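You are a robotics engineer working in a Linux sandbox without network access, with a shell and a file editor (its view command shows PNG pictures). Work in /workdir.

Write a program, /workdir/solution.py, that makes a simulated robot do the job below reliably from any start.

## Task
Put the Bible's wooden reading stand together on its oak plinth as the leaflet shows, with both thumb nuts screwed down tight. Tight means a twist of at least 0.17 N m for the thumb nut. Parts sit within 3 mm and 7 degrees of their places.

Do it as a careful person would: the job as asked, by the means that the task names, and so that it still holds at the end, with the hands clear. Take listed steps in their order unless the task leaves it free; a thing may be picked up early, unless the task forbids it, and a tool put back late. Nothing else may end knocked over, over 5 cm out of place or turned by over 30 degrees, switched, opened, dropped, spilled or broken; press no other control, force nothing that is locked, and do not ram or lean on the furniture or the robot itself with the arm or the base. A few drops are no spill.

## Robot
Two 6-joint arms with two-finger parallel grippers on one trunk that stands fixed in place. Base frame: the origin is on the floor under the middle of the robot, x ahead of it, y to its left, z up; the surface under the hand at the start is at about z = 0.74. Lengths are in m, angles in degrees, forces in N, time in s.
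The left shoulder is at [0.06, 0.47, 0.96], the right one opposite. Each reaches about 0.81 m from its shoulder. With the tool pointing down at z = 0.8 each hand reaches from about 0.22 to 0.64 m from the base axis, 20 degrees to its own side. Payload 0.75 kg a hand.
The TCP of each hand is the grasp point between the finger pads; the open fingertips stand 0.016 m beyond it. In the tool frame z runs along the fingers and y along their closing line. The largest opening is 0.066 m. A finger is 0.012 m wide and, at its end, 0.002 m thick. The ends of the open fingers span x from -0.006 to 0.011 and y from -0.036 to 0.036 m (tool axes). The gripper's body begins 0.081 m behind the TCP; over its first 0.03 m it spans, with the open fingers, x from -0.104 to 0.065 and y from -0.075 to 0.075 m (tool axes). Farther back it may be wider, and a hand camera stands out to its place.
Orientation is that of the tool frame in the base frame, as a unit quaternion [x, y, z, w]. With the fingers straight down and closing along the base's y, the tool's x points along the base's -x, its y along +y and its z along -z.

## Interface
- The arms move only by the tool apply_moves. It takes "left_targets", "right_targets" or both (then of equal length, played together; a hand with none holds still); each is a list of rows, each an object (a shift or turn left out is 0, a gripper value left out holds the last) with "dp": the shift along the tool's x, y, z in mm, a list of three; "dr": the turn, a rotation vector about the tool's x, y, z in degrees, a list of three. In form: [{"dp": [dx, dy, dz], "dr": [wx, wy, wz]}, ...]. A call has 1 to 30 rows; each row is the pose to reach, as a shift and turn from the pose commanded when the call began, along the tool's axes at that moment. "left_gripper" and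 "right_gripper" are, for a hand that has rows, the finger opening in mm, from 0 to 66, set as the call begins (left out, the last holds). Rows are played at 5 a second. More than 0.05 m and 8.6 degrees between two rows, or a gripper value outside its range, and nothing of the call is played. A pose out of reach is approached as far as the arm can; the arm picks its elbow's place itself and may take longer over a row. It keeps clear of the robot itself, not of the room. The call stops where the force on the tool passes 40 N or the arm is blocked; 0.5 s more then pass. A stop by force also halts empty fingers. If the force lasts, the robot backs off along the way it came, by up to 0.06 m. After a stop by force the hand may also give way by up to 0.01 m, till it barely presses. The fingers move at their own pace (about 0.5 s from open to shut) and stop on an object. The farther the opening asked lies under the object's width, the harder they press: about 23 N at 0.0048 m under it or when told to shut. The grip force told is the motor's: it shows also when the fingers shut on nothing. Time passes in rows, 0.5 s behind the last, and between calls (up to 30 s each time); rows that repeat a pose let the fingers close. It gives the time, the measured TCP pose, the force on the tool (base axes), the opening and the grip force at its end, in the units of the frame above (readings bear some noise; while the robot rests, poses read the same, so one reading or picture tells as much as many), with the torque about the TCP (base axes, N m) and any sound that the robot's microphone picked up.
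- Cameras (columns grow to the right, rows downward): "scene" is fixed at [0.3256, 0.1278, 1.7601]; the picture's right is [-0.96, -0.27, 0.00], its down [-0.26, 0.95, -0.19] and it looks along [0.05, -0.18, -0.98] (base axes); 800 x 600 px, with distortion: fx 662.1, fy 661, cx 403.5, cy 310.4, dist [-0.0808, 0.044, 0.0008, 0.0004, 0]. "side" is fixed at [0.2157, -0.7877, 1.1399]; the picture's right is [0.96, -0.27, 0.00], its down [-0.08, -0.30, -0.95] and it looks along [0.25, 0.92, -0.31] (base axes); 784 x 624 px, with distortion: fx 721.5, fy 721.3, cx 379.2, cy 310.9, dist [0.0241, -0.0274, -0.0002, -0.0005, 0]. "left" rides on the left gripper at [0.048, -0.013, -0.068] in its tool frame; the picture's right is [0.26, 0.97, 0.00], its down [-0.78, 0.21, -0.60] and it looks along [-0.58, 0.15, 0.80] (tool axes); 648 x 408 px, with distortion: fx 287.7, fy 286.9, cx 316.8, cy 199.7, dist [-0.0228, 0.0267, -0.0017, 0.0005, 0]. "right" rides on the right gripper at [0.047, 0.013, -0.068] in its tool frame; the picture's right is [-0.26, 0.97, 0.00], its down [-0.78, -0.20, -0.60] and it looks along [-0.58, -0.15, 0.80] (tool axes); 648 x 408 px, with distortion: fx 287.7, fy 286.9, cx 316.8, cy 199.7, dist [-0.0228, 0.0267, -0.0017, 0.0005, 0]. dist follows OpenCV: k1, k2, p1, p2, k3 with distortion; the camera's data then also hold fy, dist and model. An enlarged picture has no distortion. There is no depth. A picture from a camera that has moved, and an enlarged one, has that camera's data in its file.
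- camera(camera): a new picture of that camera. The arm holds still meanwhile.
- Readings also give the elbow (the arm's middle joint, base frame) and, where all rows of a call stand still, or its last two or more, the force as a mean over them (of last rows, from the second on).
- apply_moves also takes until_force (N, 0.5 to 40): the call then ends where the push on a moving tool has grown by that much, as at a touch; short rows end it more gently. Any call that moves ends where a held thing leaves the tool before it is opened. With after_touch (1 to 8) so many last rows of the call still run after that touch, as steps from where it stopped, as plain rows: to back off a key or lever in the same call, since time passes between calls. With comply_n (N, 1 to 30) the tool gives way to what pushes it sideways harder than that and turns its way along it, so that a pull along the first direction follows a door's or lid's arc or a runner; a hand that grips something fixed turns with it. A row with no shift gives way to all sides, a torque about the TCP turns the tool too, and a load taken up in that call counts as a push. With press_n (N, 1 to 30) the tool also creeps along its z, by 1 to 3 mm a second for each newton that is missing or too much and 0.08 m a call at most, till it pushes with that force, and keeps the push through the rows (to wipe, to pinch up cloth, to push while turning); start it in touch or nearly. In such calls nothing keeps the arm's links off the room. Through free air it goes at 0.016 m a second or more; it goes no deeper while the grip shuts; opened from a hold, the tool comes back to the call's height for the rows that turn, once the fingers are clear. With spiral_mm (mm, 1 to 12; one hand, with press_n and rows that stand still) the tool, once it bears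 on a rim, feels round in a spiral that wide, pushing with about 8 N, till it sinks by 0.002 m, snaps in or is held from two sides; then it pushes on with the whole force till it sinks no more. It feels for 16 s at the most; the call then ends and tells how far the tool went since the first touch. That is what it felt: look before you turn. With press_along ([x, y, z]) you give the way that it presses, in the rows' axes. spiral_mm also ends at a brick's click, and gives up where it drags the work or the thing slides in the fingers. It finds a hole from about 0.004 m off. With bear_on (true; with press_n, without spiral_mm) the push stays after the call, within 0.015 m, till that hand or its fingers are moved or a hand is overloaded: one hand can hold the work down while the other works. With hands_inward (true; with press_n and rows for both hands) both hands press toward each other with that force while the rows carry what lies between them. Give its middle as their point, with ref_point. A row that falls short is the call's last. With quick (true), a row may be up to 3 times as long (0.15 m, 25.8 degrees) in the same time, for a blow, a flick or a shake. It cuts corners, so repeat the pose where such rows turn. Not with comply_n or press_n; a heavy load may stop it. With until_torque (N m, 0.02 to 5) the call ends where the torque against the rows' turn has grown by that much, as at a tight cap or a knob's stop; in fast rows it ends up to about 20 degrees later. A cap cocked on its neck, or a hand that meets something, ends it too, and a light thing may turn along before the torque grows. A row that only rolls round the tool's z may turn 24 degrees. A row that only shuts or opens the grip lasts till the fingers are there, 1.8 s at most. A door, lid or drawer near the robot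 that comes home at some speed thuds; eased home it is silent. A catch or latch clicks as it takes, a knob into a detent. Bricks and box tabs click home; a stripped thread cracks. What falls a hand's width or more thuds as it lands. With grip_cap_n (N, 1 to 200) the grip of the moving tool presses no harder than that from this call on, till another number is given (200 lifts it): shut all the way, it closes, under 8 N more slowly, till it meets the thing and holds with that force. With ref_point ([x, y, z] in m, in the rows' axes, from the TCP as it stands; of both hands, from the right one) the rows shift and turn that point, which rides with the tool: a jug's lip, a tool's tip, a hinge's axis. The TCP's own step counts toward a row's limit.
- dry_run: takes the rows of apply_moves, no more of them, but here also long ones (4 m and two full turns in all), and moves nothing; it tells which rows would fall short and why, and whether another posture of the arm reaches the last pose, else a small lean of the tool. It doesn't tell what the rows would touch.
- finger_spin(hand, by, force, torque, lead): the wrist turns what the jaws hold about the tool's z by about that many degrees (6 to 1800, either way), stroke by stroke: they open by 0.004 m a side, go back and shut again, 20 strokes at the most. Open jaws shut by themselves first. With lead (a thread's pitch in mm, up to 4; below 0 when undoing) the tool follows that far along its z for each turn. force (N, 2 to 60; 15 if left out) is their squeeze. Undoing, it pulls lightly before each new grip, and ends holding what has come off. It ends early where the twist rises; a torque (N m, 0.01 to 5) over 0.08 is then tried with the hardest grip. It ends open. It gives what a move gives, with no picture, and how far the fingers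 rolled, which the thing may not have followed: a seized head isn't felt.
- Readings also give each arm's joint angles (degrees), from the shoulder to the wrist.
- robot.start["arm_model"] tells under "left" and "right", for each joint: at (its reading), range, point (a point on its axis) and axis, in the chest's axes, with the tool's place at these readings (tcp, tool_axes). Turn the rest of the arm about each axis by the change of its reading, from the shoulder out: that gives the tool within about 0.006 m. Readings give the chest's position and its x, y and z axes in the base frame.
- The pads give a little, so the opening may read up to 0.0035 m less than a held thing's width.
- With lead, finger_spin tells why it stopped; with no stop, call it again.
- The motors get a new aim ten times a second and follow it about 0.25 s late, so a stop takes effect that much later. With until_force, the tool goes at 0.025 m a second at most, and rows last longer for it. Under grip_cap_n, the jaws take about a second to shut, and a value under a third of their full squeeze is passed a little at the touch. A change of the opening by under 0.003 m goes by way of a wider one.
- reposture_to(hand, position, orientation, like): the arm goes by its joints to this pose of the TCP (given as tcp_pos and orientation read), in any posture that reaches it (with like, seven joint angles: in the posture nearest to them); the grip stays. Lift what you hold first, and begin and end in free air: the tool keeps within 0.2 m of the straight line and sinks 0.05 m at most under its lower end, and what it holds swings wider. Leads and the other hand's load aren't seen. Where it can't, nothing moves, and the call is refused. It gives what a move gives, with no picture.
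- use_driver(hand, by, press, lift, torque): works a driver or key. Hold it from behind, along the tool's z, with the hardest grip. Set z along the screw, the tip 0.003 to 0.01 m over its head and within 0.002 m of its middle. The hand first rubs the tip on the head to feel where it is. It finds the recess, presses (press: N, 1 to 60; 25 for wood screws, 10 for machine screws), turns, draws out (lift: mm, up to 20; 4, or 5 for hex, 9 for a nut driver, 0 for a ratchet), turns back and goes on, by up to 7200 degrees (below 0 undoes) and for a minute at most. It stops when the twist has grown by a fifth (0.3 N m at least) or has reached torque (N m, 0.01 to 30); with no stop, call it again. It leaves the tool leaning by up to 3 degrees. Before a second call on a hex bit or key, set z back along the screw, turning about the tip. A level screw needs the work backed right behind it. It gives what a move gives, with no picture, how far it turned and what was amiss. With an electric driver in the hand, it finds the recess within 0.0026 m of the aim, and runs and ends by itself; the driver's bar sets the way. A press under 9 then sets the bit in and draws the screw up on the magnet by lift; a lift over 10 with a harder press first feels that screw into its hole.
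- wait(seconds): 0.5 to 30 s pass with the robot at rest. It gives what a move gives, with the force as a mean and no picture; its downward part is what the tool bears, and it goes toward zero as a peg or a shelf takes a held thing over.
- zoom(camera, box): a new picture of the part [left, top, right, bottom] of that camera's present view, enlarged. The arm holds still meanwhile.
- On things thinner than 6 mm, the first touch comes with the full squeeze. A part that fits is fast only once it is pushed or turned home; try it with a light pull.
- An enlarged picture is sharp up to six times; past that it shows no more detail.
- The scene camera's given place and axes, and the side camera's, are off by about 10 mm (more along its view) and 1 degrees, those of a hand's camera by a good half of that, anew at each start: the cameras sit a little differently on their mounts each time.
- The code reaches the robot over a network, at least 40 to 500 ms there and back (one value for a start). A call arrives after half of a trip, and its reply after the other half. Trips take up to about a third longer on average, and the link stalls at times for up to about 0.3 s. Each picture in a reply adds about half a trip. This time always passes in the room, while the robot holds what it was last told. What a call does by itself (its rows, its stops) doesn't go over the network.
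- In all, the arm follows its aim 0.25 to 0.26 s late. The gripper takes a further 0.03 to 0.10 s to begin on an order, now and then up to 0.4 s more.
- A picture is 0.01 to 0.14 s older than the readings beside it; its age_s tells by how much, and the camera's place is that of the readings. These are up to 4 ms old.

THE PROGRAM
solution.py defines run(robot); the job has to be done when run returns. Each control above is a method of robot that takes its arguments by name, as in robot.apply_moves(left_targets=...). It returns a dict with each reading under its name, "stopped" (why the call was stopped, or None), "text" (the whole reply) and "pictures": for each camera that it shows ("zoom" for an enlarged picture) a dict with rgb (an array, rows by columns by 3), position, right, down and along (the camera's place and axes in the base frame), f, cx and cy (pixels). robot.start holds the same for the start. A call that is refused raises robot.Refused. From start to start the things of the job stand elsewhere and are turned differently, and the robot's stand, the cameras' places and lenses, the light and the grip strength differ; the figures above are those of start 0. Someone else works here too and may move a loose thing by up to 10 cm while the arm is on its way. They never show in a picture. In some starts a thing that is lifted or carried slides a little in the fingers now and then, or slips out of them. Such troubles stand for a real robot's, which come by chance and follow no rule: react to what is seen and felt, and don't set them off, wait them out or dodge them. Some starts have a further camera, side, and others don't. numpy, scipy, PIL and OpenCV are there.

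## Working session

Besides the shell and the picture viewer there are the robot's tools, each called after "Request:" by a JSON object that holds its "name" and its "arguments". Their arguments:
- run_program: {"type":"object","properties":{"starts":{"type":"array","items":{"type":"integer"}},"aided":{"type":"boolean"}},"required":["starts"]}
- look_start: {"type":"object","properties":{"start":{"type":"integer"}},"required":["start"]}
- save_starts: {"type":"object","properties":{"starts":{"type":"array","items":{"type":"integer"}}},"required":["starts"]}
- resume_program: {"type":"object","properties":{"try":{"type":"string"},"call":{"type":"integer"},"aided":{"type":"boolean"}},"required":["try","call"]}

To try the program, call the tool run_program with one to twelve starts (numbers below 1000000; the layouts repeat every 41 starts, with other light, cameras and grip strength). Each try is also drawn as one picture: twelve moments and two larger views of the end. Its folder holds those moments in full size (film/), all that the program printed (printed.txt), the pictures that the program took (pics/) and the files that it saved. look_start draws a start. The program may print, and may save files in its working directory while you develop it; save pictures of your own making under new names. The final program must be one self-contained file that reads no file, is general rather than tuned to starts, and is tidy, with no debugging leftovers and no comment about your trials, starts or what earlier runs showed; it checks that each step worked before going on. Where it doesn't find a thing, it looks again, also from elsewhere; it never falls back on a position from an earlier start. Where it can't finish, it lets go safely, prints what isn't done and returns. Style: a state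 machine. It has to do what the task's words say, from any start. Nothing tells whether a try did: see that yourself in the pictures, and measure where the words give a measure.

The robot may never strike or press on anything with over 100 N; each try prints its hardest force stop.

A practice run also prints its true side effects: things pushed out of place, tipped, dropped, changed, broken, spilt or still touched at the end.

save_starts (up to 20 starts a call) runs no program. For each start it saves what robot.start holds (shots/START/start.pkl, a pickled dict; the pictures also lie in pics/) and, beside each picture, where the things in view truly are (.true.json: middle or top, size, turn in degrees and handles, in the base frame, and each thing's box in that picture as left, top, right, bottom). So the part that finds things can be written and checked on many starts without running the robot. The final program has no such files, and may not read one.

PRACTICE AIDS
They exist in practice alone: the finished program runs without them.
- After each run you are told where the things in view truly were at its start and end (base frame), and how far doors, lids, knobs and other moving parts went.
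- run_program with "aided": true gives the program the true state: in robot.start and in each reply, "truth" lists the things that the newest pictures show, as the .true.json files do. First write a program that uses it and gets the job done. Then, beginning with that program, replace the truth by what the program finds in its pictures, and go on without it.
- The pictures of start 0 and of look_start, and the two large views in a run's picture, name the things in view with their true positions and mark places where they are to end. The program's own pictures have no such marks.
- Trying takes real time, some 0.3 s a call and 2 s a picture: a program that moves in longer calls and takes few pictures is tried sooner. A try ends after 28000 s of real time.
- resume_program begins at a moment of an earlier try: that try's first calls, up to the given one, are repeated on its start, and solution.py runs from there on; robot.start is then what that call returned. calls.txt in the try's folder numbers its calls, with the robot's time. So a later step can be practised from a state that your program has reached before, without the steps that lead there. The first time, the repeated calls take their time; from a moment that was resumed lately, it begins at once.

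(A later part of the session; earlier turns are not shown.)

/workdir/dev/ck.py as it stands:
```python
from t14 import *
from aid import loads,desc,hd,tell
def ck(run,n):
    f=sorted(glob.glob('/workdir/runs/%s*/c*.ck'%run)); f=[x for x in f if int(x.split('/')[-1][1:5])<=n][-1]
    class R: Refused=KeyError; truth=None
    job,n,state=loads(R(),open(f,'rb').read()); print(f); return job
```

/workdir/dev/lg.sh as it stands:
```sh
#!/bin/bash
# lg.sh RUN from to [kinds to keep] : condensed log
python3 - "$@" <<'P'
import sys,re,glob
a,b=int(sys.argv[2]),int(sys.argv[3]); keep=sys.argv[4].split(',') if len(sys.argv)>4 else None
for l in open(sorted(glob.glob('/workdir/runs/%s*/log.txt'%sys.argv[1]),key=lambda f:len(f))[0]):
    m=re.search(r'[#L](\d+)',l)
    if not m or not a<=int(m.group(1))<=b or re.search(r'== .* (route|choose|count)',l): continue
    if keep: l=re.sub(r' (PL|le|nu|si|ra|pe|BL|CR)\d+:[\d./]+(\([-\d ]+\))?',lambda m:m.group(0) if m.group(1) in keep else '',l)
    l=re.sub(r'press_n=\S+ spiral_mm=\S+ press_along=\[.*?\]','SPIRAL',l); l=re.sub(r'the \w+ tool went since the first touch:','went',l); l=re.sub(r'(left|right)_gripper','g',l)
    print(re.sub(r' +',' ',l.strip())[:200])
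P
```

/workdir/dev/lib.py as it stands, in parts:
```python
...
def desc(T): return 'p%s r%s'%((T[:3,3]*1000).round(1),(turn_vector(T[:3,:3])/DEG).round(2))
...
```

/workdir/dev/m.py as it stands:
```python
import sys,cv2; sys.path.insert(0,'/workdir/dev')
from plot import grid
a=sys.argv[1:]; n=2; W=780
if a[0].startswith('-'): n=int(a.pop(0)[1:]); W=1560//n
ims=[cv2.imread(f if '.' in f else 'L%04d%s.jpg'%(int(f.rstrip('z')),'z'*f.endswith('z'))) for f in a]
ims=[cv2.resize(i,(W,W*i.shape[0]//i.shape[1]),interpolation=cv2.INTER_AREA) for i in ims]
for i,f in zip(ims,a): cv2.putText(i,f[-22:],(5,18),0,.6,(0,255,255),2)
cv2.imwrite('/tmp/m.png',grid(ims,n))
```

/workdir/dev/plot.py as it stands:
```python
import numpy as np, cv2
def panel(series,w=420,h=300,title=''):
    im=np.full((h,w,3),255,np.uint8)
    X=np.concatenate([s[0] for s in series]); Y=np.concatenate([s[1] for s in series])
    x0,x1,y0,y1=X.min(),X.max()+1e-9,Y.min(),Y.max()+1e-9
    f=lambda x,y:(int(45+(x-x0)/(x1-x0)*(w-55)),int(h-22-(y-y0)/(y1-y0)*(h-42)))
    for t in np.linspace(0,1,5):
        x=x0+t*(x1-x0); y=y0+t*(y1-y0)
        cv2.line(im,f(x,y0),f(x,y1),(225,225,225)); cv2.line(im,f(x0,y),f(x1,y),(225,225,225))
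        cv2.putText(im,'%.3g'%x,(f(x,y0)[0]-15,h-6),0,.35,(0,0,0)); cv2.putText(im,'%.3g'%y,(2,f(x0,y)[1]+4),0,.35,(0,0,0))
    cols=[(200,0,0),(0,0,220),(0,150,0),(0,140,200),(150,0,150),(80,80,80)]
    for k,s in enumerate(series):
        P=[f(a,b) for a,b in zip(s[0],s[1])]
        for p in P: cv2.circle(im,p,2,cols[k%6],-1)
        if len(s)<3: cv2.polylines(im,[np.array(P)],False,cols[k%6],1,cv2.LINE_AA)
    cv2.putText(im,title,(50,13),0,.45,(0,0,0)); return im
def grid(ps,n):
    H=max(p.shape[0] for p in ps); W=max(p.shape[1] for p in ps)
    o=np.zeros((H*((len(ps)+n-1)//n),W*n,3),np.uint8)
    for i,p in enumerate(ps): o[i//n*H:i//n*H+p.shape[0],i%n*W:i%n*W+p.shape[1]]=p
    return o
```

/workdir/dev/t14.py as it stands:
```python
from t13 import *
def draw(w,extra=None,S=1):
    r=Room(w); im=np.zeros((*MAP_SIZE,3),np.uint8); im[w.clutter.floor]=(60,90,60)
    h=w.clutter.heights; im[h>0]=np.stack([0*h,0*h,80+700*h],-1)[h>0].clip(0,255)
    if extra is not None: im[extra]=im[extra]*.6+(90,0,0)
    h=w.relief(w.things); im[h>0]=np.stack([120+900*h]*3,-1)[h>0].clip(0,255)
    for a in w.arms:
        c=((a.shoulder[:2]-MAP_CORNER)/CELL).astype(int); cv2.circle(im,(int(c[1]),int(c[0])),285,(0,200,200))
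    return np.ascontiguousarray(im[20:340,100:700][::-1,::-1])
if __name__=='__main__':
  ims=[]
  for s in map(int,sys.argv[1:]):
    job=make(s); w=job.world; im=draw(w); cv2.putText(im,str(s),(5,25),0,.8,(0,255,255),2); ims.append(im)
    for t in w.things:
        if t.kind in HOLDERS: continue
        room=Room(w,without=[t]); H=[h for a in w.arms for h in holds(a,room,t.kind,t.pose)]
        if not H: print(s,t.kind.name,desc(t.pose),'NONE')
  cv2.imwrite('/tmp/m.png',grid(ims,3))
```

View /tmp/m.png

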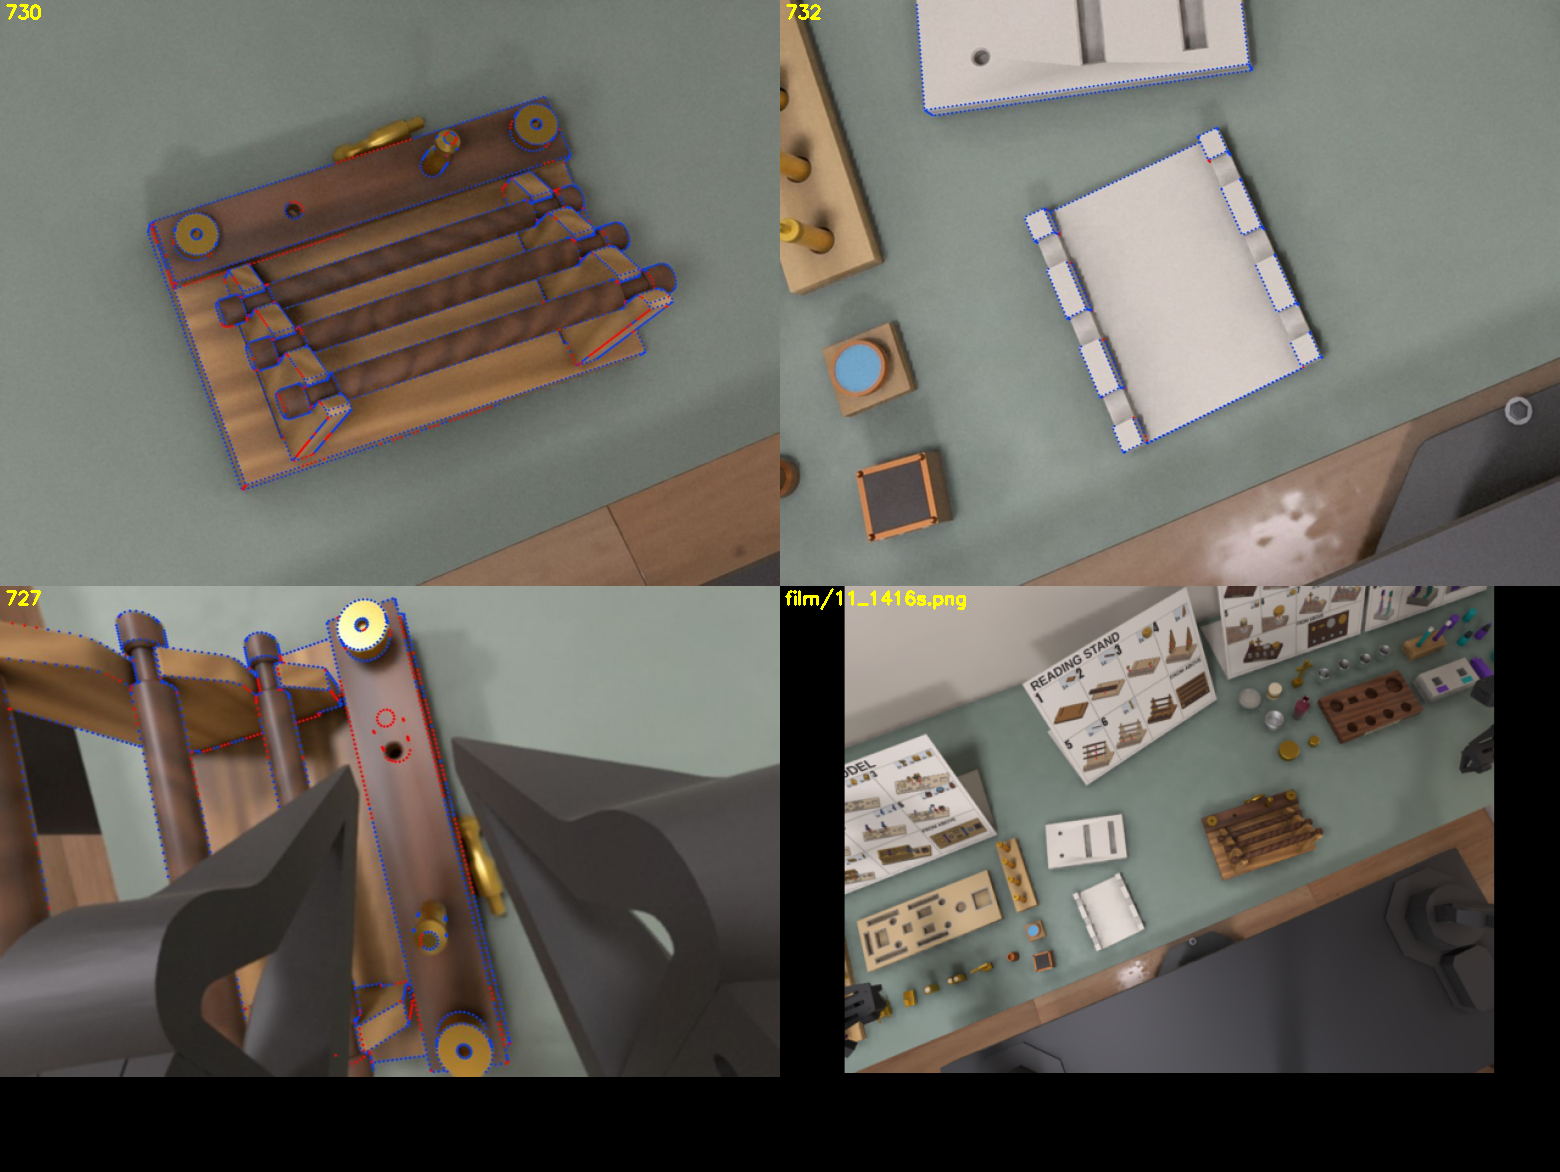

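```bash
cd /workdir; dev/lg.sh 035_start14 1 230 le,PL | cut -c1-190 | grep -v "^#[0-9]* [0-9]*s n[0-9][0-9]" | awk 'NR<175'
```

```text
#1 2s n7 l [ 320.3 578.6 1031.7] F[9 4 4] o65.9 tz-0.01
== #2 5s/2s survey
#36 51s n2 l [359.4 198.1 996.6] F[-8 7 -3] o19.9 tz0.01 g=20.0
#38 53s n2 l [359.3 197.9 996.8] F[-3 2 -2] o65.7 tz-0.02 g=66.0
L40 l ok 0.9s
L41 l ok 1.1s
L43 l ok 1.1s
L44 l ok 0.8s
#45 76s n4 l [ 339.2 574.3 1031.1] F[9 3 1] o65.7 tz-0.02
#47 82s n2 r [ 357.9 -149.9 993.8] F[-6 -8 -2] o20.2 tz-0.02 g=20.0
#49 84s n2 r [ 358.1 -149.8 993.9] F[-6 -7 -2] o65.7 tz0.01 g=66.0
L51 r ok 1.3s PL414:0.82/1.0(-24 13 0) le262:0.81/0.8(-25 13 0)
L52 r ok 1.4s PL414:0.83/1.0(-24 12 0) le262:0.81/0.8(-25 12 0)
L54 r ok 2.3s PL325:0.77/1.0(-25 11 0) le211:0.85/0.8(-26 11 0)
L55 r ok 1.5s PL325:0.78/1.0(-25 10 0) le211:0.85/0.8(-26 11 0)
L57 r ok 4.1s PL400:0.79/1.0(-24 12 0) le192:0.85/0.8(-26 12 0)
L58 r ok 3.5s PL400:0.79/1.0(-24 12 0) le194:0.85/0.8(-26 12 0)
L61 l ok 1.4s
L62 l ok 1.8s
#63 137s n9 l [498.2 198.5 990.9] F[-16 11 -6] o65.7 tz0.00
L64 l ok 1.7s
L65 l ok 1.1s
L68 r ok 1.5s PL392:0.93/1.0(-27 12 0)
L69 r ok 1.7s PL391:0.94/1.0(-27 12 0)
L71 r ok 2.1s PL330:0.81/1.0(-24 11 0) le173:0.91/0.8(-26 11 0)
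L72 r ok 1.7s PL331:0.82/1.0(-24 11 0) le174:0.91/0.8(-26 11 0)
== #72 164s/250s make_way
== #72 164s/251s approach le r[-3 0 10 t0 c0.0]
L74 r ok 3.5s PL190:0.77/1.0(-27 13 0) le183:0.76/0.9(-28 12 0)
== #74 178s/261s pick le
#75 180s n4 r [ 385. -295.3 778.2] F[2 0 5] o55.9 tz0.00
L76 r ok 1.3s PL138:0.72/1.0(-27 13 0) le176:0.87/0.9(-28 13 0)
#77 182s n2 r [ 385. -293.9 763.6] F[1 1 4] o55.9 tz0.06
#78 183s n2 r [ 384.7 -294. 760.3] F[3 0 5] o55.9 tz0.08
#79 185s n2 r [ 384.4 -293.5 758.2] F[4 0 6] o55.9 tz-0.07
#80 186s n2 r [ 384.2 -293.6 757.9] F[-6 -5 10] o55.9 tz0.10
#81 187s n2 r [ 385.2 -293.4 757.6] F[-4 -2 11] o55.2 tz0.15
#82 188s n2 r [ 385.3 -293.4 757.6] F[-6 -3 12] o37.4 tz0.14 g=0.0
#83 191s n8 r [ 382.2 -293.7 794.1] F[ 0 0 -10] o37.4 tz-0.11
L84 r ok 1.3s PL112:0.78/1.0(-26 14 0) le147:0.88/0.9(-28 13 -1) HOLD p[ 2.8 0.1 17. ] r[ -0.01 -179.85 0.68]
== #84 191s/272s lay_down le
#85 193s n2 r [ 382.8 -293.3 795.3] F[ 1 0 -9] o37.4 tz-0.11
#87 200s n4 r [ 421.7 -549.2 774.4] F[2 0 4] o37.4 tz0.10
L88 r ok 1.0s le150:0.85/1.0(-29 6 -2) HOLD p[ 1.9 0.1 17.3] r[ -0.02 -179.84 1.04]
#89 202s n3 r [ 420.9 -550.9 762.2] F[ 1 -1 4] o37.4 tz-0.08
#90 203s n2 r [ 419.9 -552.4 758.2] F[-5 1 4] o37.4 tz-0.10
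#91 204s n2 r [ 420.2 -552.6 756.1] F[-6 2 5] o37.4 tz-0.06
#92 205s n2 r [ 420.5 -552.8 755.8] F[-9 1 13] o37.4 tz0.02
#93 207s n2 r [ 420.7 -553.1 755.9] F[-9 2 21] o37.2 tz0.13
#94 208s n2 r [ 420.7 -553.1 756.1] F[-5 1 7] o37.4 tz0.14
#95 209s n2 r [ 418.8 -557.9 755.9] F[-7 0 11] o55.2 tz0.19 g=56.0
#96 211s n7 r [ 419.1 -556.5 804.2] F[ 1 0 -9] o56.3 tz0.06
L97 r ok 0.8s le175:0.92/1.0(-29 6 0)
== #97 211s/292s make_way le
== #97 211s/292s slide
L99 r ok 0.9s PL172:0.85/1.0(-27 11 0)
#100 218s n3 r [ 542.6 -171.2 786.8] F[2 1 4] o35.3 tz0.09
L101 r ok 1.0s PL149:0.87/1.0(-27 11 0)
#102 220s n2 r [ 540.3 -171.6 769.1] F[-17 -8 4] o35.3 tz0.05
#103 221s n2 r [ 542.9 -170.5 769. ] F[-17 -9 4] o35.3 tz-0.04
#104 222s n2 r [ 544. -169.6 767.1] F[-11 -7 4] o35.3 tz-0.02
#105 224s n2 r [ 543.7 -169.5 766.2] F[-9 -5 3] o35.5 tz-0.05
#106 225s n2 r [ 543.4 -169.4 766.2] F[-10 -7 6] o28.3 tz0.07 g=0.0
#107 227s n6 r [ 515. -177.3 766.2] F[20 10 -6] o28.6 tz0.35
L109 r ok 3.2s PL368:0.83/1.0(-23 14 0)
#110 230s n7 r [ 478.1 -190.3 766.2] F[18 10 -5] o28.8 tz0.36
L112 r ok 2.9s PL359:0.82/1.0(-23 15 0)
#113 233s n2 r [ 477.5 -190.6 766.3] F[ 0 -1 -3] o28.8 tz0.18
#114 234s n2 r [ 477.2 -189.3 766.4] F[-6 -3 -1] o35.7 tz0.03 g=35.7
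#115 236s n7 r [ 473.2 -188.6 813. ] F[ 5 3 -8] o35.7 tz0.02
L117 r ok 2.5s PL385:0.80/1.0(-23 14 0) le9:0.78/0.0(-29 6 0)
== #117 236s/319s make_way
== #117 236s/320s approach le r[-3 0 10 t0 c0.0]
L119 r ok 0.9s le179:0.92/1.0(-27 9 0)
== #119 242s/323s pick le
#120 244s n5 r [ 417.7 -554.4 776.6] F[ 0 -1 5] o55.6 tz0.10
L121 r ok 1.0s le177:0.89/1.0(-26 10 0)
#122 246s n2 r [ 419.3 -553.6 762. ] F[2 0 4] o55.6 tz-0.05
#123 247s n2 r [ 418.2 -553.9 757. ] F[-8 2 6] o55.6 tz-0.07
#124 248s n2 r [ 419.3 -553.8 756.2] F[-12 3 14] o56.3 tz-0.01
#125 249s n2 r [ 419.5 -553.9 756. ] F[-17 5 22] o56.3 tz-0.09
#126 250s n2 r [ 419.7 -553.9 755.9] F[-15 4 28] o56.5 tz-0.17
#127 252s n2 r [ 417.4 -560.9 756.2] F[-4 1 1] o48.5 tz0.16 g=0.0 stopped in row 1 (right hand): the force on the tool passed its limit at 40 N (the readings are from after the stop)
!! #127 TROUBLE the right hand has not got the ledge bar
== #127 252s/330s recover le
#128 253s n2 r [ 414.2 -565.3 756. ] F[-3 1 -1] o48.5 tz-0.08
#129 254s n2 r [ 414.2 -565.7 756. ] F[ 1 0 -1] o55.4 tz-0.05 g=56.0
#130 256s n7 r [ 411.3 -567.9 807.4] F[ 0 -1 -8] o55.4 tz0.03
#131 259s n9 r [ 351.2 -588.6 1025.9] F[ 2 -1 -6] o55.4 tz-0.05
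== #131 259s/334s search le
L133 S ok 1.5s PL573:0.84/1.0(-23 15 0)
L134 S ok 4.2s PL12:0.89/1.0(-22 14 0)
L135 S ok 2.7s PL275:0.83/1.0(-23 14 0)
L136 S ok 2.1s
L137 S ok 1.7s
L138 S ok 1.7s PL350:0.81/1.0(-23 15 0)
L139 S NO 2.1s
L140 S NO 3.1s
L141 S NO 2.5s
L165 l ok 1.4s
L166 l ok 1.1s
L168 l ok 0.9s
L169 l ok 0.9s
#170 328s n4 l [ 335.4 566.7 1029.5] F[9 3 1] o65.7 tz0.06
L172 r ok 1.8s PL306:0.83/1.0(-25 14 0) le231:0.88/0.6(-29 13 0)
L173 r ok 1.9s PL302:0.83/1.0(-25 14 0) le231:0.87/0.6(-29 13 0)
L175 r ok 1.1s PL411:0.77/1.0(-23 12 0) le142:0.92/0.9(-26 11 0)
L176 r ok 1.4s PL411:0.77/1.0(-23 11 0) le142:0.93/0.9(-26 10 0)
L178 r ok 1.5s PL242:0.82/1.0(-22 14 0) le149:0.84/0.7(-27 10 0)
L179 r ok 2.0s PL242:0.82/1.0(-22 14 0) le149:0.83/0.7(-27 11 0)
L182 l ok 1.4s
L183 l ok 1.4s
#184 389s n9 l [492.7 192.7 991.8] F[-16 12 -7] o65.7 tz0.03
L185 l ok 1.2s
L186 l ok 0.9s
== #186 389s/522s make_way le
== #186 389s/522s approach le r[-3 0 10 t0 c0.0]
#188 398s n9 r [ 418.5 -567.9 817.7] F[ 1 -1 4] o55.4 tz0.13 g=56.0
L189 r ok 0.8s le169:0.93/1.0(-29 14 0)
== #189 398s/526s pick le
#190 400s n5 r [ 415.2 -565.3 773.8] F[-2 0 4] o55.4 tz-0.02
L191 r ok 0.8s le175:0.89/1.0(-29 14 0)
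#192 402s n2 r [ 415. -563.7 760.9] F[-1 1 4] o55.4 tz-0.06
#193 403s n2 r [ 418. -564.3 756.5] F[-4 1 4] o55.4 tz-0.01
#194 404s n2 r [ 418.9 -564.5 756.3] F[ 0 0 14] o55.6 tz-0.10
#195 406s n2 r [ 418.9 -564.5 756.3] F[ 1 1 17] o55.6 tz-0.06
#196 407s n2 r [ 418.9 -564.6 756.3] F[-4 1 23] o55.6 tz0.12
#197 408s n2 r [ 415. -572.7 756. ] F[-5 -3 24] o37.4 tz-0.06 g=0.0
#198 411s n8 r [ 412. -570.3 788.9] F[ 3 0 -10] o37.4 tz0.02
L199 r ok 1.6s le147:0.79/1.0(-30 15 1) HOLD p[ 4.4 0.1 17.9] r[ -0.67 179.94 -0.09]
== #199 411s/537s insert le
#200 413s n3 r [ 409.9 -568.5 805.7] F[ 3 -1 -9] o37.4 tz0.09
L203 r ok 3.6s PL414:0.82/1.0(-23 15 0) le249:0.72/0.9(-23 13 1) HOLD p[ 5.3 0.1 17.6] r[ -0.68 179.84 0.4 ]
#204 423s n3 r [ 538.3 -283.9 805.8] F[-1 -1 4] o37.4 tz-0.04
L206 r ok 2.9s PL375:0.81/1.0(-23 15 0) le249:0.69/0.9(-23 13 1) HOLD p[ 4.7 0.1 17.8] r[ -0.7 179.84 0.47]
#207 426s n2 r [ 537.8 -283.7 804.9] F[ 5 1 -5] o37.4 tz-0.05
#208 427s n2 r [ 538.3 -283.3 804.4] F[-5 -2 2] o37.4 tz-0.02
#209 428s n2 r [ 538.3 -282.9 802.2] F[-6 -5 6] o37.4 tz0.00
#210 430s n4 r [ 539.6 -282.3 801.9] F[-4 -2 17] o37.4 tz0.10
#211 431s n2 r [ 539.4 -282.4 802.1] F[-5 -2 5] o37.4 tz0.12
#212 448s n2 r [ 538.4 -282.8 800. ] F[ 9 2 10] o37.4 tz0.15 SPIRAL went [-0.0012, 0.0, -0.002]
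SINK #212 le False [ 0.4 0. 28.3] [ 0.7 0.7 26.1]
#213 449s n2 r [ 532.5 -283.2 800.3] F[ 1 0 -3] o37.4 tz-0.04
#214 450s n2 r [ 530.7 -282.5 801.5] F[-15 -5 2] o37.4 tz-0.02
L216 r ok 2.6s PL380:0.81/1.0(-23 15 0) le248:0.73/0.9(-23 13 -0) HOLD p[ 4.2 0.3 15.6] r[ -0.56 179.72 -1.14]
#217 454s n2 r [ 533.8 -282. 800.2] F[7 3 2] o37.4 tz-0.04
#218 455s n2 r [ 535.7 -281.9 799.8] F[12 5 3] o37.4 tz0.00
#219 456s n2 r [ 535.8 -281.9 799.8] F[-2 0 3] o37.4 tz0.01
#220 457s n2 r [ 537.4 -281.9 799.7] F[ 1 1 10] o37.4 tz0.02
#221 458s n2 r [ 537.5 -281.8 799.6] F[-14 -4 11] o37.4 tz0.03
#222 460s n2 r [ 537.7 -281.8 799.5] F[ 2 3 15] o37.4 tz0.00
#223 461s n4 r [ 538. -282. 795.9] F[-1 1 19] o37.4 tz0.02
#224 462s n2 r [ 538. -282. 795.9] F[-12 -3 12] o37.4 tz0.05
#225 471s n2 r [ 533.7 -287.7 784. ] F[11 3 4] o37.4 tz-0.07 SPIRAL went [-0.0043, -0.006, -0.0122] | stopped in row 2 (right hand): it sank and bears again, or is held from two sides
SINK #225 le False [ 0.3 1.9 27.9] [-4.3 -3.9 12.4]
#226 472s n4 r [ 531.4 -288.4 799.4] F[ 10 3 -10] o37.4 tz0.09
#227 474s n3 r [ 536.7 -287. 804.8] F[-5 -2 -8] o37.4 tz-0.14
L229 r ok 2.7s PL378:0.80/1.0(-23 14 0) le241:0.73/0.8(-24 14 1) HOLD p[ 4.7 0.1 10.6] r[ -0.63 -173.63 -0.46]
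#230 477s n2 r [ 534.6 -279.8 794.1] F[-15 -6 1] o37.4 tz-0.05
```

```bash
cd /workdir; dev/lg.sh 035_start14 230 900 le | cut -c1-190 | grep "HOLD\|SINK\|TROUBLE\|==" | head -40; cd dev; cat > /tmp/a.py <<'E'
from ck import *
job=ck('035_start14',9999); w=job.world
for t in w.things: print(t.kind.name,desc(t.pose),t.carrier and getattr(t.carrier,'name',None))
E
./py /tmp/a.py; cd ../runs/035_start14; ls *.ck;  python3 ../../dev/m.py film/00*.png film/11*.png
```

```text
SINK #238 le False [ 1.5 1.6 29.3] [ 1.2 2.1 26.6]
L242 r ok 3.1s le229:0.73/0.9(-24 13 1) HOLD p[4.1 0.1 8.2] r[ 0.54 -173.79 -1.22]
SINK #253 le False [ 0.3 2.1 28.4] [-0.4 0.3 14. ]
L257 r ok 2.6s le170:0.66/0.9(-24 14 1) HOLD p[ 2.9 0.4 -7.3] r[ 0.17 -173.91 -4.46]
SINK #266 le False [ 1.7 -0.6 30.2] [ 4.9 1.3 28.4]
!! #267 TROUBLE the ledge bar does not go into its place
== #267 570s/698s recover le
== #270 572s/702s search le
== #280 572s/729s make_way le
!! #280 TROUBLE there is no way on for the ledge bar
== #280 572s/730s recover le
== #283 589s/733s search le
== #291 589s/752s make_way le
!! #291 TROUBLE there is no way on for the ledge bar
== #291 589s/753s recover le
== #294 604s/757s search le
== #302 604s/777s make_way le
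!! #302 TROUBLE there is no way on for the ledge bar
== #302 604s/777s recover le
== #305 618s/782s search le
/workdir/runs/035_start14/c0305_search.ck
plinth p[ 447.  -283.6  740. ] r[ 0.    0.   93.34] None
rail cradle p[355.1  40.7 740. ] r[ 0.    0.   88.95] None
round rail p[403.2  39.8 760. ] r[-0.31  0.15 88.65] None
thumb nut p[ 343.2 -101.2  740. ] r[0. 0. 0.] None
thumb nut p[233.1  19.1 740. ] r[ 0.  0. -0.] None
round rail p[254.5  43.9 748. ] r[ 0.    0.   89.23] None
round rail p[ 280.4 -328.6  748. ] r[  0.     0.   111.87] None
ledge bar p[ 508.  -267.3  812. ] r[ 3.13  5.84 91.81] right
parts block p[517.6  75.9 740. ] r[  0.     0.   -81.16] None
notched side p[528.3  11.5 746.1] r[  0.6    0.56 -81.05] None
notched side p[519.   71.  746.2] r[  0.54   0.56 -80.99] None
page peg p[536.2 139.8 746. ] r[  0.36   0.24 -81.16] None
page peg p[480.4 131.1 746. ] r[  0.48   0.25 -81.16] None
c0000_wake.ck
c0002_survey.ck
c0072_make_way.ck
c0074_pick.ck
c0084_lay_down.ck
c0097_make_way.ck
c0117_make_way.ck
c0119_pick.ck
c0127_recover.ck
c0131_search.ck
c0186_make_way.ck
c0189_pick.ck
c0199_insert.ck
c0267_recover.ck
c0270_search.ck
c0280_make_way.ck
c0283_search.ck
c0291_make_way.ck
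c0294_search.ck
c0302_make_way.ck
c0305_search.ck
```

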